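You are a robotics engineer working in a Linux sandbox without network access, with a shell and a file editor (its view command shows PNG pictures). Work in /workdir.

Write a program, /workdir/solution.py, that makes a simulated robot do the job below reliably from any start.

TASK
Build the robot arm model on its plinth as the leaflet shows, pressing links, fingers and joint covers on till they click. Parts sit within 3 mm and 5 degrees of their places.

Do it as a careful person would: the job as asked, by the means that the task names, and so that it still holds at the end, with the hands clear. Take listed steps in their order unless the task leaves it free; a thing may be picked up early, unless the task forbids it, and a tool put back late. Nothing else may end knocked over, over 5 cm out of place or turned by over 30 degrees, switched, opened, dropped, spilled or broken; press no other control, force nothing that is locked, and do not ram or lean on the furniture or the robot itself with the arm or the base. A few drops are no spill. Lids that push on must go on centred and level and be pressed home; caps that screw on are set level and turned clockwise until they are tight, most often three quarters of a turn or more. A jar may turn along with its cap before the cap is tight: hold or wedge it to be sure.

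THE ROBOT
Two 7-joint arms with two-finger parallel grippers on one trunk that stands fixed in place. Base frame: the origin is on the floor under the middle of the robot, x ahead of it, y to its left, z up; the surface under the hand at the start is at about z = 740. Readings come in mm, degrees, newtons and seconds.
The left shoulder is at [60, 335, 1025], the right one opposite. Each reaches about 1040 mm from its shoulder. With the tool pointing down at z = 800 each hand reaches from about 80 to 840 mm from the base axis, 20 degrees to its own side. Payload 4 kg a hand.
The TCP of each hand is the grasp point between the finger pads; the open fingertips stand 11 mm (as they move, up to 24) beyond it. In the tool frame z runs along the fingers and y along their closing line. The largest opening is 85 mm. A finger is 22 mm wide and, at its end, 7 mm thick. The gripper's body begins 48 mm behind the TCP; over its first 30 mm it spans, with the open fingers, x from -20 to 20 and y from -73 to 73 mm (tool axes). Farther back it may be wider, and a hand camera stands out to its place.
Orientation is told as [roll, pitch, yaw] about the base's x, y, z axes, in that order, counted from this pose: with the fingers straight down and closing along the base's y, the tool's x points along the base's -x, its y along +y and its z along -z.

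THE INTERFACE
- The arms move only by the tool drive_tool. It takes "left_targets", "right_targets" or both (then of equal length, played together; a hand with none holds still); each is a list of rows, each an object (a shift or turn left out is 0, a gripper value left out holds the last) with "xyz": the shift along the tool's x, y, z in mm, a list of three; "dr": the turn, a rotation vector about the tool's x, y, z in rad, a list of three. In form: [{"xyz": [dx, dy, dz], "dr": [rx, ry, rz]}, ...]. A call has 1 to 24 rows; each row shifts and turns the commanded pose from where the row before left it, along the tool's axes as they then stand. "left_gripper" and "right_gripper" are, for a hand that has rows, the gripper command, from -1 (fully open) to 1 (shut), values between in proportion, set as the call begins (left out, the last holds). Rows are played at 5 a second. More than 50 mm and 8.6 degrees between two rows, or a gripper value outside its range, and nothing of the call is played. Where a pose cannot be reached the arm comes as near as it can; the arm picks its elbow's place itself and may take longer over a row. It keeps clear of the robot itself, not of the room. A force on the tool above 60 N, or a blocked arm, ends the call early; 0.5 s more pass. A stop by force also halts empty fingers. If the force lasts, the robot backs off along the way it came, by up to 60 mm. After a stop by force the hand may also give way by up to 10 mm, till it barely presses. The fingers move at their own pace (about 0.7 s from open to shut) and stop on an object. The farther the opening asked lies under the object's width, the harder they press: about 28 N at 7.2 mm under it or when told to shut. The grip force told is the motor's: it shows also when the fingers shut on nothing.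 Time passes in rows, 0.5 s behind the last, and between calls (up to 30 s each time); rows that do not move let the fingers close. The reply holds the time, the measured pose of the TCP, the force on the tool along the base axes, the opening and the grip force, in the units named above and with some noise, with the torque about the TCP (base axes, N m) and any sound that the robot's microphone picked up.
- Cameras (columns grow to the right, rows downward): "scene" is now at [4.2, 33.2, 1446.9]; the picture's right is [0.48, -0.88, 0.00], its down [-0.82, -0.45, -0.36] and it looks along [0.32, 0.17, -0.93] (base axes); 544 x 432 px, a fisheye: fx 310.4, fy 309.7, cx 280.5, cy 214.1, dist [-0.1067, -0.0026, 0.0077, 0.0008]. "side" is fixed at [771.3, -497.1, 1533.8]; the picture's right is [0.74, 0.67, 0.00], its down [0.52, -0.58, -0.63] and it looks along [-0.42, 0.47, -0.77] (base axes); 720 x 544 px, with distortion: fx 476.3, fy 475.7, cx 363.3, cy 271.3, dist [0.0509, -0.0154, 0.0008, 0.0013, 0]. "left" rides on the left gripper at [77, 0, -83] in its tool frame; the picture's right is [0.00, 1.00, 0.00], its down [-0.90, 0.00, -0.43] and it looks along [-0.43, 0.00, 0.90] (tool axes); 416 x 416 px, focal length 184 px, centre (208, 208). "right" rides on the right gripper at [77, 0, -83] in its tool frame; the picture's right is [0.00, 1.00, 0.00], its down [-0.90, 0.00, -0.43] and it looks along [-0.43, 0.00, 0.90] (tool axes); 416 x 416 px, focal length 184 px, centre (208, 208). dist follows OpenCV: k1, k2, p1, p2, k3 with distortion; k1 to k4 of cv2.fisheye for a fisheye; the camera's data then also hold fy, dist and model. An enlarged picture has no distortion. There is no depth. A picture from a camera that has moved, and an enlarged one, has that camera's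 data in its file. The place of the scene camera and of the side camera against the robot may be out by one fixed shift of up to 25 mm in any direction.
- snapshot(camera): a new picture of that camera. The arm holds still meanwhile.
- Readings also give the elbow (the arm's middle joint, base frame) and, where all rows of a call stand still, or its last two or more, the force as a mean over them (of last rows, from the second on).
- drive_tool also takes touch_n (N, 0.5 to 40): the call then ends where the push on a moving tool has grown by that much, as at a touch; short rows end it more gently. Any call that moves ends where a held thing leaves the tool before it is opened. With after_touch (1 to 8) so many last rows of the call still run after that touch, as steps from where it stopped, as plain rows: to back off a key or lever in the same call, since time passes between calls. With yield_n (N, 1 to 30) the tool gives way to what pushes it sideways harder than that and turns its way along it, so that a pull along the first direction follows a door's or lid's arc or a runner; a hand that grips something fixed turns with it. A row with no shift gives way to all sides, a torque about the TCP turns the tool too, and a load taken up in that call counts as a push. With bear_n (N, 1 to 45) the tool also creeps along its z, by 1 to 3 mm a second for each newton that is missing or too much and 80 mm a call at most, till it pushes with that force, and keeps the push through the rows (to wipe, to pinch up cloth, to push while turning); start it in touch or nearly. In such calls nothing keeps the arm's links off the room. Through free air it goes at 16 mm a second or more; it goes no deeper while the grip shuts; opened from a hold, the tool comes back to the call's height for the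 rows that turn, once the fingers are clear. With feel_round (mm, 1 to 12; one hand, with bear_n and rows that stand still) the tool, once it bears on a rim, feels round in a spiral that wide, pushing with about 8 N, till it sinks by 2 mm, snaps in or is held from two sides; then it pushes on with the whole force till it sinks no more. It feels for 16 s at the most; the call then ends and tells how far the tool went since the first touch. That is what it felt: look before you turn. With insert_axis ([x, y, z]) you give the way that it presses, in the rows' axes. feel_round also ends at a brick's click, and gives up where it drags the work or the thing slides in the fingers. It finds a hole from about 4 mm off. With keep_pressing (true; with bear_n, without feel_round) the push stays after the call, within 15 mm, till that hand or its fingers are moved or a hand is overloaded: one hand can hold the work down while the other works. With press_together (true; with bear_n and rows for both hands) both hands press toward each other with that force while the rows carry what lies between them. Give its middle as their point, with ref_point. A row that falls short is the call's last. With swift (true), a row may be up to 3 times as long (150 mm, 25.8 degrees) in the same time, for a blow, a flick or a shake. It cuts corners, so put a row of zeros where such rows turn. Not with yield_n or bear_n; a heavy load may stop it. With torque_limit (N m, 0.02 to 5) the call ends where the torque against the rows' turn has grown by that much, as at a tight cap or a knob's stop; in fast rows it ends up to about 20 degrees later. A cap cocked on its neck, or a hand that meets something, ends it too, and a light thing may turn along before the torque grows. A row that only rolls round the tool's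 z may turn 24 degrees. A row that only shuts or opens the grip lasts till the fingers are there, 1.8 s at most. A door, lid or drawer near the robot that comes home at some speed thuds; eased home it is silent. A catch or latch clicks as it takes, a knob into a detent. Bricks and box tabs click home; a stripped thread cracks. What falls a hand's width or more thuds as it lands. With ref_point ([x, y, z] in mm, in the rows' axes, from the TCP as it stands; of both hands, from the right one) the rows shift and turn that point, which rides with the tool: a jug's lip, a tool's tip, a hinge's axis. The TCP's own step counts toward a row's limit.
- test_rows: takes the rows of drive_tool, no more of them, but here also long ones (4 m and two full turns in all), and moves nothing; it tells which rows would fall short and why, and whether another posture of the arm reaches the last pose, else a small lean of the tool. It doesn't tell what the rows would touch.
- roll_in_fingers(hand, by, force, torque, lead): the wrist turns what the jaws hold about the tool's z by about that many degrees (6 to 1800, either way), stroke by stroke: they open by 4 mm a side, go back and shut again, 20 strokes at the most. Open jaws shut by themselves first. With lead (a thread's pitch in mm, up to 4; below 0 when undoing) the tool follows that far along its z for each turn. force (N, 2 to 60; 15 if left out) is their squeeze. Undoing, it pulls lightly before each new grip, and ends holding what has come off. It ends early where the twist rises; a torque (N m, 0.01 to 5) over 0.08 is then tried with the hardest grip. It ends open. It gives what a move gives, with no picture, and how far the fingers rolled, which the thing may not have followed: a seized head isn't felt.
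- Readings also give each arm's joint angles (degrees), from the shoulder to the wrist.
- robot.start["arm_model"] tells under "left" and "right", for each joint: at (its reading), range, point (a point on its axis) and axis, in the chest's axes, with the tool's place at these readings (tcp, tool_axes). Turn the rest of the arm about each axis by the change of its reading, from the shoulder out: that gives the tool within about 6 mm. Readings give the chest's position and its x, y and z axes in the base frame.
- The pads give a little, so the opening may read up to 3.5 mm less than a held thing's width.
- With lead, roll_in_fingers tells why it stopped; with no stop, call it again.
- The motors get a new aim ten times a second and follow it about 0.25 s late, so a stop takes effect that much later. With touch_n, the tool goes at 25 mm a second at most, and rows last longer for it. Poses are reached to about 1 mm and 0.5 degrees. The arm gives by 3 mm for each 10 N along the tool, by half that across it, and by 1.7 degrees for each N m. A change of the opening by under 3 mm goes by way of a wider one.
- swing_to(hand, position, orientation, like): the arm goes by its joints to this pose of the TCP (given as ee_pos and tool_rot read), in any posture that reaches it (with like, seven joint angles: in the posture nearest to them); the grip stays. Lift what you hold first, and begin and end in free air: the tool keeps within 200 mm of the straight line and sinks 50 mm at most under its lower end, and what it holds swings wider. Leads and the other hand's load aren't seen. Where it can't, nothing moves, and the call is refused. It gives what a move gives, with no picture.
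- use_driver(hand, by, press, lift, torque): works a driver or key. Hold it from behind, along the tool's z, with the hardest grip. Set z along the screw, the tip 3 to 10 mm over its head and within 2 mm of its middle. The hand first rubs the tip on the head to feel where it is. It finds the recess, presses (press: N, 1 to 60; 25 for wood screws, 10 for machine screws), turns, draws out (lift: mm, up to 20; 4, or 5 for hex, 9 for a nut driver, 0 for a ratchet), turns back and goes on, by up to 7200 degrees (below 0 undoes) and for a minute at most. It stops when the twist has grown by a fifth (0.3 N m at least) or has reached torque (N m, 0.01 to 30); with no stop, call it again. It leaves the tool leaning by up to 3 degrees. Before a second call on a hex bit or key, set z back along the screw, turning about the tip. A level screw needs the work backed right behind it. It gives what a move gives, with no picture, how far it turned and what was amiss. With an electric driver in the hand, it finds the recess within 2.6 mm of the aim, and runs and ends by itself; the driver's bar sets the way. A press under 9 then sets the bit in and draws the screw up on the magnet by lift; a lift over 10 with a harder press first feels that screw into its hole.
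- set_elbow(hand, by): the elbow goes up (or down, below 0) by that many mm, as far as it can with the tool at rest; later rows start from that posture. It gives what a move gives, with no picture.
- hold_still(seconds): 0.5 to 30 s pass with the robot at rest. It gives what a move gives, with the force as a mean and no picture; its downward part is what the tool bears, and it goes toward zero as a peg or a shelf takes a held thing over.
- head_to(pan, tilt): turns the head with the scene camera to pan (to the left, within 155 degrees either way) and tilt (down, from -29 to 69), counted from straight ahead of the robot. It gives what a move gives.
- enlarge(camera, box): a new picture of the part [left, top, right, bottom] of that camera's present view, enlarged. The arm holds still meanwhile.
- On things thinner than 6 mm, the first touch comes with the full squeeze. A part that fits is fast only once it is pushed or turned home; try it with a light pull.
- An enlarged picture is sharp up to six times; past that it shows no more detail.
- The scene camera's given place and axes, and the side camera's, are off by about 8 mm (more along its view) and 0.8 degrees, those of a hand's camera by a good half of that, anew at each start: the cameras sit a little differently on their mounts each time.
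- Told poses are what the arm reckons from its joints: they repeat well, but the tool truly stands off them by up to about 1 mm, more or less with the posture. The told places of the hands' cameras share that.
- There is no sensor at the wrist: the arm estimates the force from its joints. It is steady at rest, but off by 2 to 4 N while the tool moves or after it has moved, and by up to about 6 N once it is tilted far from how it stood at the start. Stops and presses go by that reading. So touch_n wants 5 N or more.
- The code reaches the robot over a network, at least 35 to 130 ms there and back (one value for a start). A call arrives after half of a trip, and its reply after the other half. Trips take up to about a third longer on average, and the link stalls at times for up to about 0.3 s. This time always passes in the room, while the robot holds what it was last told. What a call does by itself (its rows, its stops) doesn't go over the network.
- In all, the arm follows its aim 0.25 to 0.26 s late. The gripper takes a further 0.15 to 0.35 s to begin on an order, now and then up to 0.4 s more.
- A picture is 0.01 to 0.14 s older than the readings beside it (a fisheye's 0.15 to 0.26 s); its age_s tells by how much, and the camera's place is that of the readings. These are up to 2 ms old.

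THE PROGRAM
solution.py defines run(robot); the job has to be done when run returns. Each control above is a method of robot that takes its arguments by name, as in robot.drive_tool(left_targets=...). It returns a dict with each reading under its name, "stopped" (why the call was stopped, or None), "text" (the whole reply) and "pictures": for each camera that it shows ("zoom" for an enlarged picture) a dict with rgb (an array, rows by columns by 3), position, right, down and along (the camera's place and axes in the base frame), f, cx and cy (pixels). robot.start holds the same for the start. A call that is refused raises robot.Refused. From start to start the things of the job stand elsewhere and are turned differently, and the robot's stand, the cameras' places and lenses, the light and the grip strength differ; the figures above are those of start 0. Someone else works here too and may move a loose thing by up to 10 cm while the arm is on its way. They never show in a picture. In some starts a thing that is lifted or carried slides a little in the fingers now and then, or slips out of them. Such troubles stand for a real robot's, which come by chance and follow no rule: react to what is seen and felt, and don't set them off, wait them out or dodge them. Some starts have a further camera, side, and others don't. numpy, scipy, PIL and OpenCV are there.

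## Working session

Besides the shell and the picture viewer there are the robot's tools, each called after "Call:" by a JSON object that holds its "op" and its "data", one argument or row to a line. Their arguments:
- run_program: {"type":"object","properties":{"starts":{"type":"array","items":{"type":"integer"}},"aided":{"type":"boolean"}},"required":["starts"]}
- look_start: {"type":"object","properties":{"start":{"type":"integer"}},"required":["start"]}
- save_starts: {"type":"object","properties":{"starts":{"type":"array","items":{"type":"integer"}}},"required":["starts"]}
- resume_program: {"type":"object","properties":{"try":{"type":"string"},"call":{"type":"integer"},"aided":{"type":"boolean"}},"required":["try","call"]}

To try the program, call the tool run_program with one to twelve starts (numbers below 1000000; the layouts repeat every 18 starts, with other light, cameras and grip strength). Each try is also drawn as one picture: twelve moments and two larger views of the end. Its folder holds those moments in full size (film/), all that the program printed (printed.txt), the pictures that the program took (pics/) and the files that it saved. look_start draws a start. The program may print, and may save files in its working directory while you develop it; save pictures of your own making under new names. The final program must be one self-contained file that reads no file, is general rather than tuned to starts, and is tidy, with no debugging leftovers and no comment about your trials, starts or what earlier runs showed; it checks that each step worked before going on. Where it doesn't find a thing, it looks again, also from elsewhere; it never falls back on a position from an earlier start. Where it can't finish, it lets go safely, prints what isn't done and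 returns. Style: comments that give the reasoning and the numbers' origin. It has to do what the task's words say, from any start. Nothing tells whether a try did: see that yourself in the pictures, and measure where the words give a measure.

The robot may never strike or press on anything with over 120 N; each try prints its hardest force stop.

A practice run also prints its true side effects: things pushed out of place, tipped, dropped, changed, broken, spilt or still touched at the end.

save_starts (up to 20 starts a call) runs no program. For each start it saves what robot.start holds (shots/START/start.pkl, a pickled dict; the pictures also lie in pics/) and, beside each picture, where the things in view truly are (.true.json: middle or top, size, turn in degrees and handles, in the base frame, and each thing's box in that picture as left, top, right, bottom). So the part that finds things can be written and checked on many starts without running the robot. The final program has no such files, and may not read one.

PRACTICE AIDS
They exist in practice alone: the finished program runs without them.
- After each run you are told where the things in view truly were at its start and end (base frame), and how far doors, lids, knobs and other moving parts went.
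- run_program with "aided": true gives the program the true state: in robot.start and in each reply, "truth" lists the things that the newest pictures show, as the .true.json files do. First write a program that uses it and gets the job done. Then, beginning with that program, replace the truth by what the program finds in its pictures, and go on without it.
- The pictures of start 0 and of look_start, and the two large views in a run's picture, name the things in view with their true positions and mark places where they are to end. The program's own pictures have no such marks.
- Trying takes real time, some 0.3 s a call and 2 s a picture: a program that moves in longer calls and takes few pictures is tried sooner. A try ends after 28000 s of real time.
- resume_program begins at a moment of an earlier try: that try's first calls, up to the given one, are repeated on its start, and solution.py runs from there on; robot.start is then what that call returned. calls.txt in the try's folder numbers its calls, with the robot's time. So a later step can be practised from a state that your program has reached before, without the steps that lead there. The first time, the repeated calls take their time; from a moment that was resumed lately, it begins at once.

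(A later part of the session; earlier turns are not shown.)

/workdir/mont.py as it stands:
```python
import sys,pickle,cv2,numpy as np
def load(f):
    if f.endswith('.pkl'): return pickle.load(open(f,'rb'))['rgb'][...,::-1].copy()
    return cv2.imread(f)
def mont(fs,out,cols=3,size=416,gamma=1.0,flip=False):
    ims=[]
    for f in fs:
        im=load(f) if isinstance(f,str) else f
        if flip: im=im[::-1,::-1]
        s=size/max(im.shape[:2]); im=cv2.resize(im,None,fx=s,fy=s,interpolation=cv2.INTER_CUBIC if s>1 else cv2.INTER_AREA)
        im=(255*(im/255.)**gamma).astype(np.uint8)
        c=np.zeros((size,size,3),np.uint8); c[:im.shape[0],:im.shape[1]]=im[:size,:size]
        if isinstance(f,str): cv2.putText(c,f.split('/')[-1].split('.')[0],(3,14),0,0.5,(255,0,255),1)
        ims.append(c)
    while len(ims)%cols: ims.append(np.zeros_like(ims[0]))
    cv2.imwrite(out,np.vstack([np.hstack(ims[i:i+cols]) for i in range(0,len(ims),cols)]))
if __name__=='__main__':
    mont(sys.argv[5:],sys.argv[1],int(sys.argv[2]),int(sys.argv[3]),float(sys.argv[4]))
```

```bash
cd /workdir
mkdir -p src; cat > src/a_head.py <<'EOF'
import itertools

import cv2
import numpy as np
from scipy.spatial import cKDTree
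from scipy.spatial.transform import Rotation

X, Y, Z = np.eye(3)
TOOL_DOWN = np.diag([-1.0, 1.0, -1.0])      # the tool's axes at roll = pitch = yaw = 0


class Trouble(Exception):
    """A step did not work; the caller looks again and tries anew."""


# --------------------------------------------------------------------------------------
# Poses: 4 x 4 matrices in mm
# --------------------------------------------------------------------------------------

def pose(R=np.eye(3), p=(0, 0, 0)):
    T = np.eye(4)
    T[:3, :3], T[:3, 3] = R, p
    return T


def shift(*p):
    return pose(p=np.ravel(p))


def turn(axis, degrees):
    return pose(cv2.Rodrigues(np.asarray(axis, float) * np.radians(degrees))[0])


def inv(T):
    return pose(T[:3, :3].T, -T[:3, :3].T @ T[:3, 3])


def apply(T, points):
    return np.asarray(points, float) @ T[:3, :3].T + T[:3, 3]


def rotvec(T):
    return Rotation.from_matrix(T[:3, :3]).as_rotvec()


def from_six(d):
    """The pose made of a shift (mm) and a rotation vector (rad)."""
    return pose(cv2.Rodrigues(np.array(d[3:], float))[0], d[:3])


def to_six(T):
    return np.r_[T[:3, 3], rotvec(T)]


def apart(A, B):
    """Distance (mm) and angle (degrees) between two poses."""
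    d = to_six(inv(A) @ B)
    return np.linalg.norm(d[:3]), np.degrees(np.linalg.norm(d[3:]))


def unit(v):
    return v / np.linalg.norm(v, axis=-1, keepdims=True)


def heading(T):
    return np.degrees(np.arctan2(T[1, 0], T[0, 0]))


def tool_pose(position, rpy):
    return pose(Rotation.from_euler("xyz", rpy, degrees=True).as_matrix() @ TOOL_DOWN, position)

EOF
cat > src/d_kin.py <<'EOF'

# --------------------------------------------------------------------------------------
# The arms' kinematics
# --------------------------------------------------------------------------------------

class Chain:
    """One arm's joints, from robot.start["arm_model"]."""

    MARGIN = 5.0        # degrees kept from the joints' ends, for the small moves that follow

    def __init__(self, model, chest):
        self.at = np.array(model["at"])
        self.range = np.array(model["range"])
        self.points = apply(chest, model["point"])
        self.axes = unit(np.array(model["axis"]) @ chest[:3, :3].T)
        self.tool = chest @ pose(Rotation.from_matrix(np.array(model["tool_axes"]).T).as_matrix(),
                                 model["tcp"])
        self.shoulder = self.points[1]
        self.side = np.sign(self.shoulder[1])
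        self.wrist = apply(inv(self.tool), self.points[5])
        self.span = np.linalg.norm(self.points[[3, 5]] - self.points[[1, 3]], axis=1)

    def forward(self, q):
        """The tool's pose, and a point on each joint's axis and that axis."""
        R, t = np.eye(3), np.zeros(3)
        points, axes = np.empty((7, 3)), np.empty((7, 3))
        for j, angle in enumerate(np.radians(q - self.at)):
            points[j], axes[j] = R @ self.points[j] + t, R @ self.axes[j]
            R = R @ cv2.Rodrigues(self.axes[j] * angle)[0]
            t = points[j] - R @ self.points[j]
        return pose(R, t) @ self.tool, points, axes

    def refine(self, goal, q):
        """Newton steps from q to the goal; joint 3, which sets the elbow, stays."""
        q, free = np.array(q, float), [0, 1, 3, 4, 5, 6]
        for _ in range(30):
            T, points, axes = self.forward(q)
            error = np.r_[(goal[:3, 3] - T[:3, 3]) / 300, rotvec(goal @ inv(T))]
            if np.abs(error).max() < 1e-3:
                return q
            J = np.hstack([np.cross(axes, T[:3, 3] - points) / 300, axes]).T[:, free]
            step = np.degrees(J.T @ np.linalg.solve(J @ J.T + 1e-3 * np.eye(6), error))
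            q[free] += step * min(1, 30 / np.abs(step).max())
        return None

    def within(self, q):
        return bool(np.all((q > self.range[:, 0] + self.MARGIN) & (q < self.range[:, 1] - self.MARGIN)))

    def solve(self, goal, elbows=(-30, -55, -5, -80, 20)):
        """Joint angles for the pose with the elbow high and a little outward, or None."""
        to_wrist = apply(goal, self.wrist) - self.shoulder
        upper, lower = self.span
        bend = (to_wrist @ to_wrist - upper ** 2 - lower ** 2) / (2 * upper * lower)
        if not np.cos(np.radians(self.range[3, 1] - self.MARGIN)) < bend < np.cos(np.radians(20)):
            return None
        bearing = -self.side * np.degrees(np.arctan2(to_wrist[1], to_wrist[0]))
        for elbow in elbows:
            q = np.array([bearing + elbow / 2, 45, elbow, np.degrees(np.arccos(bend)), 20, 60, 0])
            q = self.refine(goal, self.aim(goal, q))
            if q is None:
                continue
            if q[5] < 0:                        # the same pose with the wrist bent the usual way
                q[4:] = q[4] + 180, -q[5], q[6] + 180
            q = (q + 180) % 360 - 180
            if self.within(q) and q[5] > 15:    # a straight wrist is singular
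                return q
        return None

    def aim(self, goal, q):
        """A first guess: the last joint turned so that the tool's roll is about right."""
        T, _, axes = self.forward(q)
        q[6] += np.degrees(rotvec(goal @ inv(T)) @ axes[6])
        return q

EOF
cat > tmp/t.py <<'EOF'
exec(open('src/a_head.py').read()+open('src/d_kin.py').read())
import pickle,time
np.set_printoptions(precision=0,suppress=True,linewidth=150)
s=pickle.load(open('shots/0/start.pkl','rb'))
chest=pose(np.array(s['chest axes']).T,s['chest position'])
C={h:Chain(s['arm_model'][h],chest) for h in('left','right')}
print(C['left'].span,C['left'].wrist,C['right'].span,C['right'].wrist)
# check fk against logged readings
for h,q,p,r in (('left',[29.4, 27.2, -22.5, 92.9, 50.4, 47.7, 102.0],[559.2, 9.3, 999.9],[0.0, -34.7, -0.1]),('right',[-49, 97, -75, 114, -12, 26, 117],[449.8, -58.6, 929.0],[133.7, 89.7, 43.7]),('left',[62, 58, 28, 72, -28, 57, -129],[457.4, -120.1, 764.3],[0.4, 0.0, -81.3])):
    print(apart(C[h].forward(np.array(q))[0],tool_pose(p,r)))
t=time.time()
for h in C:
  print(h)
  for y in range(450,-451,-100):
    print('%5d'%y,' '.join('%2d'%sum(C[h].solve(tool_pose([x,y,765],[0,0,a])) is not None for a in range(0,360,30)) for x in range(200,900,50)))
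print(time.time()-t)
for mx,my in ((400,0),(480,0),(560,0),(480,-100),(480,100)):
  for yaw in (0,30):
    M=shift(mx,my,740)@turn(Z,180+yaw)
    print(mx,my,yaw)
    for n,p,roll,tilt in (('post',(-18,-5,78),0,10),('fore',(-54,-25,170),-90,0),('fore',(-54,-25,170),90,0),('fing',(70,-50,156),0,0)):
        T=M@shift(p)@pose(np.array([Z,X,Y]).T)@turn(Z,roll)@turn(Y,-tilt)
        print('   ',n,roll,C['left'].solve(T),end='')
    print()
    for n,p in (('post',(-18,60,78)),('wrist',(54,24,192))):
      for tilt in (15,40):
        T=M@shift(p)@pose(np.array([Z,-X,-Y]).T)@turn(Y,-tilt)
        print('   B',n,tilt,C['right'].solve(T),end='')
    print()
EOF
python3 tmp/t.py
```

```text
[421. 314.] [  -0.    0. -310.] [421. 314.] [  -0.   -0. -310.]
(np.float64(0.6527689199579676), np.float64(0.0806456314403091))
(np.float64(4.946753330606704), np.float64(0.8280398170477032))
(np.float64(5.780208476181743), np.float64(0.6841221783852478))
left
  450  0  0 12 12 12 12 12 12 12 12 12 12  0  0
  350  0  0  0 12 12 12 12 12 12 12 12 12  0  0
  250  0  0  0 12 12 12 12 12 12 12 12 12  0  0
  150  0  6 12 12 12 12 12 12 12 12 12 12  0  0
   50 12 12 12 12 12 12 12 12 12 12 12  0  0  0
  -50 12 12 12 12 12 12 12 12 12 12  0  0  0  0
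 -150 12 12 12 12 12 12 12 12  0  0  0  0  0  0
 -250 12 12 12 12 12 12  0  0  0  0  0  0  0  0
 -350 12 12  0  0  0  0  0  0  0  0  0  0  0  0
 -450  0  0  0  0  0  0  0  0  0  0  0  0  0  0
right
  450  0  0  0  0  0  0  0  0  0  0  0  0  0  0
  350 12 12  0  0  0  0  0  0  0  0  0  0  0  0
  250 12 12 12 12 12 12  0  0  0  0  0  0  0  0
  150 12 12 12 12 12 12 12 12  0  0  0  0  0  0
   50 12 12 12 12 12 12 12 12 12 12  0  0  0  0
  -50 12 12 12 12 12 12 12 12 12 12 12  0  0  0
 -150  0 12 12 12 12 12 12 12 12 12 12 12  0  0
 -250  0  0  0 12 12 12 12 12 12 12 12 12  0  0
 -350  0  0  0 12 12 12 12 12 12 12 12 12  0  0
 -450  0  0 12 12 12 12 12 12 12 12 12 12  0  0
1.5844597816467285
400 0 0
    post 0 [-45. 115. -80. 116.  64.  21.  54.]    fore -90 [-22.  68. -30. 113. -78.  63.  83.]    fore 90 [-22.  68. -30. 113. -78.  63. -97.]    fing 0 [ -31.   74.  -30.  134.  -80.   56. -163.]
   B post 15 [-43.  86. -55. 118. -42.  21. 151.]   B post 40 [-16.  50. -30. 123. -75.  28. 159.]   B wrist 15 None   B wrist 40 [-10.  26. -30. 132. -77.  36. 143.]
400 0 30
    post 0 None    fore -90 None    fore 90 None    fing 0 None
   B post 15 [-14.  74. -30.  83. -37.  71. 141.]   B post 40 [ -9.  58. -30.  93. -27.  54. 128.]   B wrist 15 [-17.  55. -30. 104. -46.  70. 145.]   B wrist 40 [-10.  38. -30. 107. -36.  59. 128.]
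480 0 0
    post 0 [-18.  74. -30. 102. -75.  53. 168.]    fore -90 [-20.  70. -30.  98. -73.  66.  69.]    fore 90 [ -20.   70.  -30.   98.  -73.   66. -111.]    fing 0 [-43.  86. -55. 120. -55.  33. 164.]
   B post 15 [-24.  70. -30. 104. -66.  51. 161.]   B post 40 [-16.  53. -30. 108. -55.  33. 137.]   B wrist 15 [-20.  51. -30. 122. -81.  53. 165.]   B wrist 40 [-11.  32. -30. 118. -62.  38. 129.]
480 0 30
    post 0 [ -14.   78.  -30.  130. -130.   68. -142.]    fore -90 [ -21.   70.  -30.  130. -119.   71.  117.]    fore 90 [ -21.   70.  -30.  130. -119.   71.  -63.]    fing 0 None
   B post 15 [-10.  79. -30.  63. -35.  83. 132.]   B post 40 [ -7.  64. -30.  74. -22.  66. 121.]   B wrist 15 [-15.  60. -30.  87. -42.  78. 135.]   B wrist 40 [ -9.  45. -30.  90. -30.  66. 121.]
560 0 0
    post 0 [-15.  76. -30.  86. -66.  57. 152.]    fore -90 [-17.  73. -30.  80. -69.  69.  55.]    fore 90 [ -17.   73.  -30.   80.  -68.   69. -125.]    fing 0 [-24.  70. -30. 105. -72.  65. 166.]
   B post 15 [-21.  73. -30.  87. -59.  56. 147.]   B post 40 [-14.  58. -30.  91. -41.  40. 121.]   B wrist 15 [-19.  54. -30. 106. -72.  55. 151.]   B wrist 40 [-11.  40. -30. 103. -49.  42. 116.]
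560 0 30
    post 0 [ -14.   74.  -30.  116. -125.   59. -157.]    fore -90 [ -20.   68.  -30.  116. -115.   65.  102.]    fore 90 [ -20.   68.  -30.  116. -115.   65.  -78.]    fing 0 [ -13.   75.  -30.  135. -126.   79. -142.]
   B post 15 [ -4.  89. -30.  32. -35.  98. 120.]   B post 40 [ -3.  73. -30.  49. -18.  80. 115.]   B wrist 15 [-11.  67. -30.  67. -39.  87. 126.]   B wrist 40 [ -7.  54. -30.  71. -25.  76. 115.]
480 -100 0
    post 0 [-18.  88. -55.  99. -66.  26. 163.]    fore -90 [ -7.  70. -30.  96. -85.  62.  72.]    fore 90 [  -7.   70.  -30.   96.  -85.   62. -108.]    fing 0 None
   B post 15 [-36.  71. -30. 100. -51.  57. 153.]   B post 40 [-29.  53. -30. 107. -42.  40. 135.]   B wrist 15 [-35.  51. -30. 120. -63.  58. 158.]   B wrist 40 [-27.  32. -30. 119. -51.  47. 131.]
480 -100 30
    post 0 [   5.   76.  -30.  124. -145.   74. -146.]    fore -90 [  -2.   69.  -30.  126. -136.   78.  118.]    fore 90 [  -2.   69.  -30.  126. -135.   78.  -62.]    fing 0 [  15.   78.  -30.  139. -147.  102. -137.]
   B post 15 [-20.  80. -30.  61. -29.  90. 133.]   B post 40 [-17.  64. -30.  75. -18.  71. 126.]   B wrist 15 [-25.  61. -30.  86. -34.  86. 136.]   B wrist 40 [-21.  45. -30.  92. -25.  73. 127.]
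480 100 0
    post 0 [-30.  74. -30. 101. -59.  57. 160.]    fore -90 [-31.  70. -30.  95. -61.  72.  62.]    fore 90 [ -31.   70.  -30.   95.  -61.   71. -117.]    fing 0 [-42.  70. -30. 116. -57.  64. 168.]
   B post 15 [-11.  70. -30. 103. -82.  48. 167.]   B post 40 [ -3.  54. -30. 104. -65.  27. 136.]   B wrist 15 [ -5.  51. -30. 119. -97.  50. 170.]   B wrist 40 [  4.  35. -30. 112. -68.  30. 124.]
480 100 30
    post 0 [ -35.   78.  -30.  130. -112.   56. -147.]    fore -90 [ -39.   69.  -30.  128. -100.   64.  107.]    fore 90 [ -39.   69.  -30.  128. -100.   64.  -73.]    fing 0 None
   B post 15 [ -1.  81. -30.  59. -40.  78. 129.]   B post 40 [  4.  66. -30.  67. -24.  63. 115.]   B wrist 15 [ -4.  61. -30.  84. -49.  72. 133.]   B wrist 40 [  2.  48. -30.  85. -32.  61. 114.]
```

```bash
cd /workdir; cat > src/b_parts.py <<'EOF'

# --------------------------------------------------------------------------------------
# The kit
#
# Sizes are those of the parts, measured in enlarged pictures. A part's frame has its origin
# in the mouth of its socket, x to the model's right, y up in the finished model and z out of
# its face, so a part that lies pegs up has z up and its origin on the table.
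# --------------------------------------------------------------------------------------

def circle(x, y, radius, n=48):
    a = np.arange(n) * 2 * np.pi / n
    return np.c_[x + radius * np.cos(a), y + radius * np.sin(a)]


def hull(*points):
    points = np.vstack(points)
    return points[cv2.convexHull(points.astype(np.float32), returnPoints=False)[:, 0]]


def prism(outline, z0, z1, chamfer=0.0):
    """The corners of a convex prism whose upper edge is chamfered."""
    along = unit(np.roll(outline, -1, 0) - outline)
    inward = np.c_[-along[:, 1], along[:, 0]]
    before = np.roll(inward, 1, 0)
    top = outline + chamfer * (inward + before) / (1 + np.sum(inward * before, 1))[:, None]
    rings = ((outline, z0), (outline, z1 - chamfer), (top, z1))
    return np.vstack([np.c_[ring, np.full(len(ring), z)] for ring, z in rings])


def box(x, y, z):
    return np.array(list(itertools.product(x, y, z)), float)


class Kind:
    """A part's colour and shape: convex pieces, the plate first."""

    def __init__(self, name, colour, outline, thick, pegs=(), more=()):
        self.name, self.colour, self.outline, self.thick = name, colour, outline, thick
        self.solid = [prism(outline, 0, thick, 0.5), *more]
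        self.pegs = [prism(circle(x, y, r, 16), thick, thick + length) for x, y, r, length in pegs]
        self.pieces = self.solid + self.pegs
        self.footprint = hull(*(piece[:, :2] for piece in self.solid))
        low, high = self.footprint.min(0), self.footprint.max(0)
        self.middle = np.r_[(low + high) / 2, thick / 2]
        self.radius = np.linalg.norm(self.footprint - self.middle[:2], axis=1).max()
        self.height = max(piece[:, 2].max() for piece in self.pieces)


def kit(g):
    ELBOW=(g['ex'],g['ey']); WRIST=(g['wx'],g['wy'])
    TENON = np.vstack([box((-g['tb'], g['tb']), (-g['pl']-g['tl'], -g['pl']), (g['tz'],)), box((-g['tf'], g['tf']), (-g['pl']-g['tl'], -g['pl']), (g['pt']-g['tz'],))])
    POST = Kind("shoulder post", "green", hull(circle(0, 0, g['pr']), [(-g['pw'], -g['pl']), (g['pw'], -g['pl'])]), g['pt'], [(0, 0, 10, 11)], [TENON])
    UPPER = Kind("upper arm link", "blue", hull(circle(0, 0, g['ur1']), circle(*ELBOW, g['ur2'])), g['ut'], [(*ELBOW, 8.5, 10), (0, 0, 7.5, 7)])
    FORE = Kind("forearm link", "green", hull(circle(0, 0, g['fr1']), circle(*WRIST, g['fr2'])), g['ft'], [(*WRIST, 7, 9), (0, 0, 7, 7)])
    BODY = Kind("gripper body", "blue", hull(circle(0, 0, g['br']), *(circle(x, y, g['bc']) for x in (-g['bw'], g['bw']) for y in (-g['b1'], -g['b2']))), g['bt'],
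            [(-17.3, -36, 4.7, 8), (17.3, -36, 4.7, 8), (0, 0, 6, 7)])
    FINGER = Kind("gripper finger", "orange", hull(circle(0, 0, g['gr1']), circle(0, -g['gl'], g['gr2'])), g['gt'])
    LABEL=Kind('label','yellow',hull(box((-g['lw'],g['lw']),(-g['ly']-g['lh'],-g['ly']+g['lh']),(0,))[:,:2]),0)
    LABEL.solid=[box((-g['lw'],g['lw']),(-g['ly']-g['lh'],-g['ly']+g['lh']),(26,))]; LABEL.pieces=LABEL.solid
    PLINTH=Kind('plinth','grey',hull(*(circle(x,y,g['pc']) for x in(-75+g['pc'],75-g['pc']) for y in(-56+g['pc'],56-g['pc']))),26)
    return dict(post=POST,upper=UPPER,fore=FORE,body=BODY,finger=FINGER,label=LABEL,plinth=PLINTH,large=Kind('large','grey',hull(circle(0,0,19)),11))
G0=dict(ex=-35,ey=92,wx=108,wy=22,tb=16,tf=12,tl=20,tz=0.3,pt=20,pr=26,pw=23,pl=52,ur1=24,ur2=20,ut=16,fr1=20,fr2=16,ft=14,br=16,bc=4,bw=23,b1=41,b2=30,bt=14,gr1=9,gr2=4,gl=40,gt=12,lw=56.5,lh=9,ly=42,pc=12)

EOF
cat > src/c_vision.py <<'EOF'

# --------------------------------------------------------------------------------------
# Measuring: a known shape is fitted to the edges in pictures
# --------------------------------------------------------------------------------------

class View:
    """A picture without distortion, and the camera's pose (x right, y down, z along)."""

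    def __init__(self, picture, mount_error=np.eye(4), hidden=()):
        axes = np.array([picture["right"], picture["down"], picture["along"]]).T
        self.told = pose(Rotation.from_matrix(axes).as_matrix(), picture["position"])
        self.T = self.told @ mount_error
        self.rgb = np.asarray(picture["rgb"], np.float32)
        self.f = picture["f"]
        self.centre = np.array([picture["cx"], picture["cy"]]) - 0.5    # in array indices
        self.size = np.array(self.rgb.shape[1::-1])
        self.hidden = list(hidden)      # convex pieces (base frame) that cover part of the view

    def project(self, points, T=None):
        v = apply(inv(self.T if T is None else T), points)
        return self.centre + self.f * v[..., :2] / np.maximum(v[..., 2:], 1.0)

    def rays(self, pixels):
        flat = (np.asarray(pixels, float) - self.centre) / self.f
        return np.concatenate([flat, np.ones_like(flat[..., :1])], -1) @ self.T[:3, :3].T

    def on_level(self, pixels, z):
        rays = self.rays(pixels)
        return self.T[:3, 3] + rays * (z - self.T[2, 3]) / rays[..., 2:]

    def scale(self, point):
        """Pixels to a millimetre at that point."""
        return self.f / max(apply(inv(self.T), point)[2], 1.0)

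    def sample(self, pixels):
        pixels = pixels.astype(np.float32)
        return cv2.remap(self.rgb, pixels[..., 0], pixels[..., 1], cv2.INTER_LINEAR)

    def mask(self, pieces, margin=0):
        mask = np.zeros(self.rgb.shape[:2], np.uint8)
        for piece in pieces:
            corners = cv2.convexHull(np.round(np.clip(self.project(piece), -2e4, 2e4)).astype(np.int32))
            cv2.fillConvexPoly(mask, corners, 1)
            if margin:
                cv2.polylines(mask, [corners], True, 1, 2 * margin + 1)
        return mask


def likeness(rgb, colour):
    """0 to 1: how much a pixel has that colour. Ratios of channels hold in shadow too."""
    r, g, b = np.moveaxis(rgb, -1, 0)
    lead = {"green": g - np.maximum(r, 0.8 * b + 0.2 * r),
            "blue": b - np.maximum(r, 0.7 * g + 0.3 * r),
            "orange": np.minimum(r - b, 2 * (r - g)) * 0.6,
            "yellow": np.minimum(np.minimum(r, g) - b, 2 * g - r - b + 10)}[colour]
    return np.clip((lead / (rgb.max(-1) + 12) - 0.08) / 0.17, 0, 1)


def rim_points(view, T, kind, around=()):
    """Points (in the part's frame) on its outline in the view, and the outward normals there."""
    points, normals = [], []
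    for piece in kind.solid:
        pixels = view.project(apply(T, piece))
        ring = cv2.convexHull(pixels.astype(np.float32), returnPoints=False)[:, 0]
        a, b = ring, np.roll(ring, -1)
        side = pixels[b] - pixels[a]
        length = np.linalg.norm(side, axis=1) + 1e-9
        ends = np.cumsum(length)
        spots = np.arange(1, ends[-1], np.clip(ends[-1] / 150, 2, 6))
        k = np.searchsorted(ends, spots)
        share = (1 - (ends[k] - spots) / length[k])[:, None]
        point = piece[a[k]] * (1 - share) + piece[b[k]] * share
        normal = (side / length[:, None])[k] @ np.array([[0, -1], [1, 0]])
        others = [apply(T, other) for other in kind.pieces if other is not piece]
        covered = view.mask([*others, *around, *view.hidden], 3)
        covered[:4], covered[-4:], covered[:, :4], covered[:, -4:] = 1, 1, 1, 1
        u = np.clip(np.round(view.project(apply(T, point))), 0, view.size - 1).astype(int)
        seen = covered[u[:, 1], u[:, 0]] == 0
        points.append(point[seen])
        normals.append(normal[seen])
    return np.vstack(points), np.vstack(normals)


def find_edges(view, pixels, normals, colour, reach):
    """How far (px) along each normal the part really ends; NaN where no such edge is in reach."""
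    step, depth = 0.5, 7        # each side of an edge is averaged over 7 steps of half a pixel
    s = np.arange(-round(reach / step) - depth, round(reach / step) + depth + 1) * step
    line = pixels[:, None] + s[None, :, None] * normals[:, None]
    across = (normals @ np.array([[0, 1], [-1, 0]]))[:, None]
    rgb = np.mean([view.sample(line + k * across) for k in (-1.5, 0, 1.5)], 0)
    inside = -np.log(rgb.mean(-1) + 10) if colour == "grey" else likeness(rgb, colour)
    total = np.cumsum(inside, 1) / depth
    fall = 2 * total[:, depth:-depth] - total[:, :-2 * depth] - total[:, 2 * depth:]
    rows = np.arange(len(pixels))
    best = np.argmax(fall - 0.25 * np.abs(s[depth:-depth]) / max(reach, 3), 1)
    clear = fall[rows, best] > (0.2 if colour == "grey" else 0.35)
    # The colour ratio tells which edge it is, the steepest change next to it tells where.
    slope = np.linalg.norm(rgb[:, 2:] - rgb[:, :-2], axis=2)
    near = best[:, None] + depth - 1 + np.arange(-4, 5)
    peak = near[rows, np.argmax(slope[rows[:, None], near], 1)]
    before, at, after = (slope[rows, peak + k] for k in (-1, 0, 1))
    fine = np.clip(0.5 * (before - after) / np.minimum(before - 2 * at + after, -1e-6), -1, 1)
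    found = s[peak + 1] + fine * step
    spot = pixels + found[:, None] * normals
    clear &= np.all((spot > 2) & (spot < view.size - 3), 1)
    return np.where(clear, found, np.nan)


def match(view, T, kind, reach_mm, around=()):
    """Rim points with the edge pixels found for them, and how many points were tried."""
    points, normals = rim_points(view, T, kind, around)
    if not len(points):
        return points, normals, normals, 0
    pixels = view.project(apply(T, points))
    reach = max(2.0, reach_mm * view.scale(apply(T, kind.middle)))
    off = find_edges(view, pixels, normals, kind.colour, reach)
    ok = np.isfinite(off)
    return points[ok], normals[ok], (pixels + off[:, None] * normals)[ok], len(points)


def solve_robustly(misses, d, spread, cut):
    """Gauss-Newton on misses(d) in px, with Tukey's weights; d has the given prior spread."""
    nudge = np.diag(spread) * 1e-3
    for _ in range(4):
        miss = misses(d)
        J = np.array([misses(d + n) - miss for n in nudge]).T * 1e3
        weight = np.clip(1 - (miss / cut) ** 2, 0, 1) ** 2 / (0.5 * cut) ** 2
        normal = J.T @ (J * weight[:, None]) + np.eye(len(d))
        d = d - spread * np.linalg.solve(normal, J.T @ (weight * miss) + d / spread)
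    return d


def spread_of(shifts, turns):
    return np.r_[np.broadcast_to(shifts, 3), np.radians(np.broadcast_to(turns, 3))]


def fit(kind, guess, views, spread, reach=5.0, around=(), prior=None):
    """The part's pose, and the share of its visible rim that lies on an edge (0 to 1).

    spread tells how far the pose may be from the prior (else the guess), along and about the
    part's own axes; around are other pieces, in front of which the rim is not used.
    """
    prior = guess if prior is None else prior
    d = to_six(inv(prior) @ guess)
    scale = max(view.scale(apply(guess, kind.middle)) for view in views)
    for mm in [*np.geomspace(reach, 0.6, 5), 0.5]:
        found = [match(view, prior @ from_six(d), kind, mm, around) for view in views]
        if sum(len(m[0]) for m in found) < 12:
            return guess, 0.0

        def misses(d):
            T = prior @ from_six(d)
            return np.concatenate([np.sum((view.project(apply(T, points)) - edges) * normals, 1)
                                   for view, (points, normals, edges, _) in zip(views, found)])

        d = solve_robustly(misses, d, spread, max(1.2, 1.3 * mm * scale * min(1, mm)))
    close = np.abs(misses(d)) < max(0.8, 0.25 * scale)
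    return prior @ from_six(d), close.sum() / max(sum(m[3] for m in found), 40)

EOF
cat > src/e_arm.py <<'EOF'

# --------------------------------------------------------------------------------------
# Moving an arm and using its camera
# --------------------------------------------------------------------------------------

def tip_length(opening):
    """How far the fingertips stand beyond the TCP (11 mm open, 24 mm shut; their link swings)."""
    return float(np.interp(opening, [0, 20, 40, 60, 85], [24, 24, 22.6, 19.1, 11.2]))


def finger_pieces(opening):
    """Convex pieces (tool frame) that hold the fingers and their links."""
    tip, pieces = tip_length(opening), []
    for side in (-1, 1):
        y = side * (opening / 2 + np.array([0, 8, 15, -4, 26]))
        pieces.append(box((-11.5, 11.5), y[[0, 1]], (tip - 38, tip)))
        pieces.append(box((-11.5, 11.5), y[[1, 2]], (tip - 50, tip - 12)))
        pieces.append(np.vstack([box((-20, 20), y[[3, 4]], (tip - 38,)),
                                 box((-20, 20), (0, side * 73), (-60,))]))
    return pieces


class Arm:
    def __init__(self, rig, name):
        self.rig, self.name = rig, name
        start = rig.robot.start
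        self.chain = Chain(start["arm_model"][name],
                           pose(np.array(start["chest axes"]).T, start["chest position"]))
        self.aim = self.now()           # the commanded pose, which the rows count from
        self.lens = View(start["pictures"][name])
        self.mount = inv(self.now()) @ self.lens.told
        self.mount_error = np.eye(4)
        self.load = None                # (kind, its pose in the tool frame) of a held part

    def read(self, what):
        return np.array(self.rig.reading[f"{self.name}_{what}"], float)

    def now(self):
        return tool_pose(self.read("ee_pos"), self.read("tool_rot"))

    def opening(self):
        return float(self.read("grip_width"))

    def camera(self):
        """The camera's pose in the tool frame."""
        return self.mount @ self.mount_error

    def drive(self, rows, opening=None, **options):
        if opening is not None:
            options[f"{self.name}_gripper"] = float(1 - 2 * np.clip(opening, 0, 85) / 85)
        return self.rig.call("drive_tool", **{f"{self.name}_targets": rows}, **options)

    def move(self, *goals, step=40.0, rest=0, opening=None, **options):
        """Straight lines through the goals, step mm a row. Returns why it stopped, or None."""
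        poses = [self.aim]
        for goal in goals:
            start = poses[-1]
            d = to_six(inv(start) @ goal)
            n = max(1, int(np.ceil(np.linalg.norm(d[:3]) / step)), int(np.ceil(apart(start, goal)[1] / 8)))
            poses += [start @ from_six(d * k / n) for k in range(1, n + 1)]
        poses += [poses[-1]] * rest
        rows = [to_six(inv(a) @ b) for a, b in zip(poses, poses[1:])]
        rows = [{"xyz": d[:3].tolist(), "dr": d[3:].tolist()} for d in rows]
        for k in range(0, len(rows), 24):
            reply = self.drive(rows[k:k + 24], opening, **options)
            self.aim = poses[min(k + 24, len(rows))]
            if reply["stopped"] or "out of reach" in reply["text"]:
                self.aim = self.now()
                return reply["stopped"] or "out of reach"
        return None

    def go(self, *goals, **options):
        """A move through free air, where any stop is trouble."""
        stop = self.move(*goals, **options)
        if stop:
            raise Trouble(f"{self.name} arm: {stop}")

    def settle(self, goal, within=0.35, step=40.0):
        """Goes to the goal and takes out what the joints' friction leaves over."""
        self.go(goal, rest=2, step=step)
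        for _ in range(4):
            distance, angle = apart(self.now(), goal)
            if distance < within and angle < within:
                break
            self.go(self.aim @ inv(self.now()) @ goal, rest=2)

    def grip(self, opening):
        self.move(self.aim, opening=opening)

    def swing(self, goal, q):
        rpy = Rotation.from_matrix(goal[:3, :3] @ TOOL_DOWN).as_euler("xyz", degrees=True)
        try:
            reply = self.rig.call("swing_to", hand=self.name, position=goal[:3, 3].tolist(),
                                  orientation=rpy.tolist(), like=np.asarray(q).tolist())
        except self.rig.robot.Refused as refusal:
            raise Trouble(f"{self.name} arm: {refusal}") from None
        self.aim = self.now() if reply["stopped"] else goal
        if reply["stopped"]:
            raise Trouble(f"{self.name} arm: {reply['stopped']}")

    def view(self, points=None, margin=8.0):
        """A picture: the whole view, or enlarged round these points and so many mm more."""
        if points is None:
            picture = self.rig.call("snapshot", camera=self.name)["pictures"][self.name]
        else:
            T, full = self.now() @ self.camera(), self.lens.size[0]
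            pixels = np.clip(self.lens.project(points, T), 0, full)
            low, high = pixels.min(0), pixels.max(0)
            room = margin * self.lens.f / max(apply(inv(T), points)[:, 2].mean(), 50)
            half = np.clip((high - low).max() / 2 + room, full / 12, full / 2)      # six times at most
            centre = np.clip((low + high) / 2, half, full - half)
            window = np.r_[centre - half, centre + half].tolist()
            picture = self.rig.call("enlarge", camera=self.name, box=window)["pictures"]["zoom"]
        hidden = [apply(self.now(), piece) for piece in finger_pieces(self.opening())]
        return View(picture, self.mount_error, hidden)


class Rig:
    """The robot with its latest readings."""

    def __init__(self, robot):
        self.robot, self.reading, self.heard = robot, dict(robot.start), ""
        self.left, self.right = Arm(self, "left"), Arm(self, "right")

    def call(self, control, **arguments):
        reply = getattr(self.robot, control)(**arguments)
        self.reading.update(reply)
        self.heard += " " + str(reply.get("heard") or "")
        return reply

EOF
cat > src/dbg.py <<'EOF'

# ---- dev only
import pickle as _pk, time as _tm
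np.set_printoptions(precision=2,suppress=True,linewidth=170)
_call=Rig.call
_n=[0]
def _logged(self,control,**a):
    r=_call(self,control,**a); _n[0]+=1
    self.truth=r.get('truth',getattr(self,'truth',None))
    if control in('enlarge','snapshot'): return r
    h=a.get('hand') or ('left' if 'left_targets' in a else 'right')
    ex=[l[:170] for l in r['text'].split('\n') if not l.startswith(('left_','right_','chest','head','time','left joints','right joints','stopped','stops so','hardest','tru'))]
    o={k:v for k,v in a.items() if 'targets' not in k and k not in('position','orientation','like','hand','insert_axis')}
    print('   #%d %.1f %s %s'%(_n[0],r['time'],control[:5],h[0]),len(a.get(h+'_targets',[])),{k:round(v,2) for k,v in o.items()} or '',r[h+'_ee_pos'],r[h+'_tool_rot'],'F',r[h+'_force'],'w',r[h+'_grip_width'],r[h+'_gripper_force'],'q',[round(x) for x in r[h+'_joint angles']],(r['stopped'] or '')[:110],ex or '')
    return r
Rig.call=_logged
def dump(name,o): _pk.dump(o,open(name+'.pkl','wb'))
def vd(v): return dict(rgb=v.rgb.astype(np.uint8),right=v.told[:3,0],down=v.told[:3,1],along=v.told[:3,2],position=v.told[:3,3],f=v.f,cx=v.centre[0]+.5,cy=v.centre[1]+.5,hidden=v.hidden,err=inv(v.told)@v.T)
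EOF
cat > tmp/x.py <<'EOF'
def look_pose(arm,target,dist,yaw,lean):
    # camera looks at the target, leaning from the vertical
    cam=shift(target)@turn(Z,yaw)@turn(Y,-lean)@pose(np.array([Y,X,-Z]).T)@shift(0,0,-dist)
    return cam@inv(arm.camera())
def run(robot):
    rig=Rig(robot); K=kit(G0); out=[]
    rig.right.go(tool_pose([380,-450,1080],[0,0,0]))
    a=rig.left
    truth=dict(label=(476,7,-89),post=(599,-57,15),upper=(349,302,-47),fore=(330,85,-136),body=(302,-147,51),finger=(346,-299,-86))
    for arm,names in ((rig.left,('label','upper','fore','body')),(rig.right,('label','post','body','finger'))):
      for n in names:
        x,y,yaw=truth[n]; k=K['plinth' if n=='label' else n]
        T=shift(x,y,740)@turn(Z,yaw)@shift(-k.middle[0],-k.middle[1],0)
        specs=[(0,0,210),(90,35,210),(180,35,210),(270,35,210),(0,35,210)]
        if n=='label': specs+=[(45,10,330),(200,0,330),(130,45,230)]
        if n=='post': specs=[(0,0,210),(50,35,210),(-50,35,210),(0,40,210),(100,20,210)]
        for yw,lean,dist in specs:
            G=look_pose(arm,apply(T,k.middle),dist,yw,lean); q=arm.chain.solve(G)
            if q is None: print('no ik',n,yw); continue
            try:
                arm.swing(G,q); rig.call('hold_still',seconds=0.5)
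            except Trouble as e: print('TROUBLE',e); continue
            print('      want q',q.round(),'err',apart(arm.now(),G))
            v=arm.view(apply(T,np.vstack(k.pieces)),12); out.append((arm.name,n,T,vd(v)))
      G=tool_pose([380,450*arm.chain.side,1080],[0,0,0]); arm.swing(G,arm.chain.solve(G))
    dump('views',out)
EOF
cat src/{a_head,b_parts,c_vision,d_kin,e_arm,dbg}.py tmp/x.py > solution.py
```

```text
(no output)
```

Call:
{"op": "run_program", "data": {
  "starts": [0]
}}

```text
start 0: the program ran to its end; ended at 381 s after 132 calls; force stops 0; side effects: none; picture: runs/008_start0/film.png
truly, at the start (base frame, mm): model plinth middle [476.0, 7.0, 753.0], turned -89.0 degrees; shoulder post middle [599.0, -57.0, 755.0], turned 15.0 degrees; upper arm link middle [349.0, 302.0, 753.0], turned -47.0 degrees; forearm link middle [330.0, 85.0, 752.0], turned -136.0 degrees; gripper body middle [302.0, -147.0, 751.0], turned 51.0 degrees; gripper finger middle [690.0, -250.0, 746.0], turned -21.0 degrees; gripper finger middle [346.0, -299.0, 746.0], turned -86.0 degrees; large joint cover middle [250.0, -321.0, 746.0], turned 21.0 degrees; medium joint cover middle [457.0, -121.0, 746.0], turned 99.0 degrees; small joint cover middle [481.0, -234.0, 746.0], turned -62.0 degrees; robot model leaflet middle [765.0, 7.0, 873.0], turned -92.0 degrees
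truly, at the end (base frame, mm): model plinth middle [476.0, 7.0, 753.0], turned -89.0 degrees; shoulder post middle [599.0, -57.0, 755.0], turned 15.0 degrees; upper arm link middle [349.0, 302.0, 753.0], turned -47.0 degrees; forearm link middle [330.0, 85.0, 752.0], turned -136.0 degrees; gripper body middle [302.0, -147.0, 751.0], turned 51.0 degrees; gripper finger middle [690.0, -250.0, 746.0], turned -21.0 degrees; gripper finger middle [346.0, -299.0, 746.0], turned -86.0 degrees; large joint cover middle [250.0, -321.0, 746.0], turned 21.0 degrees; medium joint cover middle [457.0, -121.0, 746.0], turned 99.0 degrees; small joint cover middle [481.0, -234.0, 746.0], turned -62.0 degrees; orange t-shirt middle [453.0, -516.0, 756.0], its own corners (two of the hem, then the upper outer ends) [[313.0, -607.0, 742.0], [425.0, -479.0, 741.0], [474.0, -484.0, 745.0], [256.0, -537.0, 749.0]], the middle of its top edge [442.0, -410.0, 743.0], 33% lying open
9.7] F [-1.7, 0.2, 1.5] w 85.1 0.2 q [24, 28, -32, 118, 27, 48, 17]  
   #115 334.0 hold_ r 0 {'seconds': 0.5} [302.0, -116.5, 851.3] [-0.1, -9.5, -89.8] F [-1.2, 0.4, 1.3] w 85.1 0.0 q [24, 28, -32, 118, 27, 48, 17]  
      want q [ 25.  28. -30. 119.  26.  48.  17.] err (np.float64(0.6241266496325623), np.float64(0.17310776270486392))
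   #117 338.8 swing r 0  [271.4, -146.9, 850.6] [0.2, -9.4, -0.2] F [-0.3, -0.3, 1.0] w 85.1 0.0 q [22, 16, -32, 138, 37, 27, 95]  
   #118 340.0 hold_ r 0 {'seconds': 0.5} [271.4, -146.9, 850.4] [0.2, -9.4, -0.2] F [-1.0, -0.5, 0.6] w 85.1 0.1 q [22, 16, -32, 138, 37, 27, 95]  
      want q [ 23.  16. -30. 138.  36.  27.  96.] err (np.float64(0.3561699999779451), np.float64(0.3019724992265607))
   #120 344.2 swing r 0  [380.3, -299.2, 848.8] [0.0, 25.3, 0.1] F [-1.2, 0.8, 1.4] w 85.1 0.0 q [-17, 41, -32, 102, 16, 68, 158]  
   #121 345.3 hold_ r 0 {'seconds': 0.5} [380.5, -299.4, 848.5] [0.3, 25.5, 0.2] F [-0.8, 0.2, 1.1] w 85.1 0.0 q [-17, 41, -32, 102, 16, 69, 158]  
      want q [-16.  40. -30. 102.  15.  68. 159.] err (np.float64(0.3033130313222435), np.float64(0.2655576158680733))
   #123 358.5 swing r 0  [346.5, -330.0, 849.5] [-0.2, -9.4, 90.2] F [-0.6, -1.0, 0.9] w 85.1 0.0 q [-32, 21, -28, 131, 0, 32, -84]  
   #124 359.6 hold_ r 0 {'seconds': 0.5} [346.4, -329.8, 849.3] [-0.2, -9.5, 90.2] F [-0.8, -1.0, 0.9] w 85.1 0.0 q [-32, 21, -28, 131, 0, 32, -84]  
      want q [-34.  21. -30. 131.   2.  32. -86.] err (np.float64(0.5383491828600169), np.float64(0.22758177166279425))
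   #126 363.8 swing r 0  [376.5, -298.7, 849.4] [0.0, -9.5, -179.9] F [-0.9, -0.4, 2.1] w 85.1 0.0 q [-16, 28, -28, 117, 16, 48, -22]  
   #127 364.9 hold_ r 0 {'seconds': 0.5} [376.5, -298.8, 849.6] [0.0, -9.5, 180.0] F [-1.1, -0.6, 1.4] w 85.1 0.0 q [-16, 28, -28, 117, 15, 48, -22]  
      want q [-17.  29. -30. 117.  16.  48. -23.] err (np.float64(0.14826753473619114), np.float64(0.04313386412465074))
   #129 368.9 swing r 0  [345.9, -268.0, 849.8] [-0.2, -9.7, -89.9] F [-0.3, -0.2, -1.2] w 85.1 0.0 q [-2, 23, -30, 127, 31, 42, 38]  
   #130 370.1 hold_ r 0 {'seconds': 0.5} [346.0, -268.1, 849.7] [-0.2, -9.6, -90.0] F [-0.5, -0.2, -1.2] w 85.1 0.1 q [-2, 23, -30, 127, 31, 42, 38]  
      want q [ -2.  23. -30. 128.  31.  41.  39.] err (np.float64(0.3447830611242148), np.float64(0.23057614709926372))
no ik finger 0
   #132 381.2 swing r 0  [379.9, -449.8, 1080.0] [-0.1, 0.0, 0.3] F [0.9, 0.9, 0.8] w 85.1 0.0 q [-44, 6, -25, 95, 2, 80, -162]
```

```bash
cd /workdir; cat > lib.py <<'EOF'
import glob
exec(''.join(open(f).read() for f in sorted(glob.glob('/workdir/src/[a-y]_*.py'))))
import pickle,time
from mont import mont
np.set_printoptions(precision=2,suppress=True,linewidth=170)
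def mkview(d,err=None): return View(d,d['err'] if err is None else err,d['hidden'])
def overlay(v,T,k,around=(),reach=0.6):
    im=(255*(v.rgb[...,::-1]/255)**.7).astype(np.uint8).copy(); S=2
    im=cv2.resize(im,None,fx=S,fy=S,interpolation=cv2.INTER_CUBIC)
    pts,_=rim_points(v,T,k,around)
    for u in v.project(apply(T,pts)): cv2.circle(im,tuple(np.round((u*S+.5)*16).astype(int).tolist()),24,(0,0,255),-1,cv2.LINE_AA,4)
    p,n,e,_=match(v,T,k,reach,around)
    if len(p):
      r=np.sum((v.project(apply(T,p))-e)*n,1)
      for u,x in zip(e,r): cv2.circle(im,tuple(np.round((u*S+.5)*16).astype(int).tolist()),20,(0,255,255) if abs(x)<1 else (255,0,255),-1,cv2.LINE_AA,4)
    return im
EOF
cat > tmp/ba.py <<'EOF'
import sys; sys.path.insert(0,'.')
from lib import *
from scipy.optimize import least_squares
data=pickle.load(open('runs/008_start0/views.pkl','rb'))
K=kit(G0)
fits=[]
for h,n,T,d in data:
    v=mkview(d); Tf,q=fit(K[n],T,[v],spread_of((8,8,8),(1,1,2)),9); Tf,q=fit(K[n],Tf,[v],spread_of((8,8,8),(1,1,2)),2)
    print(h,n,to_six(inv(T)@Tf)*[1,1,1,57,57,57],round(q,2)); fits.append(Tf)
pickle.dump(fits,open('tmp/fits.pkl','wb'))
mont([overlay(mkview(data[i][3]),fits[i],K[data[i][1]]) for i in (1,9,14,19,31,32,36,41)],'tmp/a.png',4,416)
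EOF
python3 tmp/ba.py
```

```text
left label [-6.23 -0.8  -1.38 -1.38  0.51 -0.08] 1.0
left label [ 0.87 -5.33  0.84 -0.59 -1.08  0.4 ] 0.87
left label [ 5.35  0.15 -1.03 -0.48 -0.23  0.1 ] 1.0
left label [-1.34  5.96  0.05 -0.26  1.01  0.08] 0.89
left label [-5.84  0.95  0.86  1.62  0.52  0.26] 0.97
left label [-3.63 -5.24  0.79 -0.41 -2.02  0.01] 1.0
left label [ 6.55  4.    2.5  -0.07 -0.2  -0.11] 0.78
left label [ 3.99 -3.47 -0.2  -0.84 -0.97  0.75] 0.92
left upper [-4.45  3.2   0.3   0.34 -0.51 -0.38] 0.99
left upper [-3.55 -4.69 -0.73 -0.09 -0.26 -0.26] 0.78
left upper [ 4.61 -3.24 -0.37  0.45 -2.75  0.16] 0.97
left upper [ 3.42  4.11 -1.34  0.07  0.17 -0.3 ] 0.95
left fore [-3.55 -4.59  0.63 -0.31  0.2  -0.38] 0.92
left fore [ 4.18 -3.71 -1.5   1.88  0.98 -0.5 ] 0.94
left fore [ 3.56  3.66 -1.87  2.06 -0.18  0.28] 0.87
left fore [-4.25  3.83 -2.17  0.53 -0.16 -0.49] 0.93
left fore [-3.42 -4.83 -0.73 -3.13  0.02  0.18] 0.94
left body [ 4.61  3.79  0.14 -1.15 -0.16  0.47] 1.0
left body [-3.59  3.85 -0.74 -0.82  0.81  0.66] 0.9
left body [-3.55 -3.87 -1.   -1.04 -0.19  0.76] 0.78
left body [ 4.4  -4.   -0.34  0.83 -0.51  0.69] 1.0
left body [ 4.45  4.09 -0.02  1.53 -0.17  0.86] 0.98
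right label [-0.22 -0.16  4.69 -0.94  0.35 -0.24] 1.0
right label [ 2.73 -0.35  5.22 -0.96 -0.19 -0.11] 0.96
right label [-0.41  1.96  4.52 -1.04  0.08 -0.1 ] 1.0
right label [-3.55 -0.    5.93 -0.45  0.46 -0.41] 0.95
right label [-0.23 -1.76  6.42  1.95 -0.41 -0.41] 0.99
right label [ 0.15  0.09  6.56  0.05 -2.11 -0.18] 1.0
right label [ 0.68 -0.71  9.23 -0.19  0.23 -0.15] 0.85
right label [ 2.79  2.31  4.9  -0.76 -0.18  0.21] 1.0
right post [-2.52 -1.06  5.14 -0.51  2.12 -0.63] 0.85
right post [-1.35  3.11  3.98  0.2   1.25 -0.  ] 0.9
right post [-2.51  1.41  3.71 -0.42  0.16 -0.22] 0.87
right post [ 0.   -0.82  5.67 -0.23 -0.17 -0.12] 0.79
right body [ 0.96 -0.36  5.92 -1.79 -0.09  0.46] 1.0
right body [-1.88 -1.62  5.26 -0.98  0.11  0.16] 0.9
right body [ 2.14 -1.63  4.78 -0.32 -0.17  0.36] 0.82
right body [2.48 2.15 5.14 0.88 0.33 0.25] 0.99
right body [-1.42  2.66  5.43  0.87 -0.16  0.51] 0.99
right finger [-0.57  0.77  6.57  1.46  0.3  -0.09] 1.0
right finger [ 0.58  0.29  2.32 -0.25 -0.    0.08] 0.9
right finger [-0.38  2.35  5.08  0.77  0.31 -0.27] 0.98
right finger [-1.44  0.03  2.05 -0.42 -0.21 -0.39] 0.89
```

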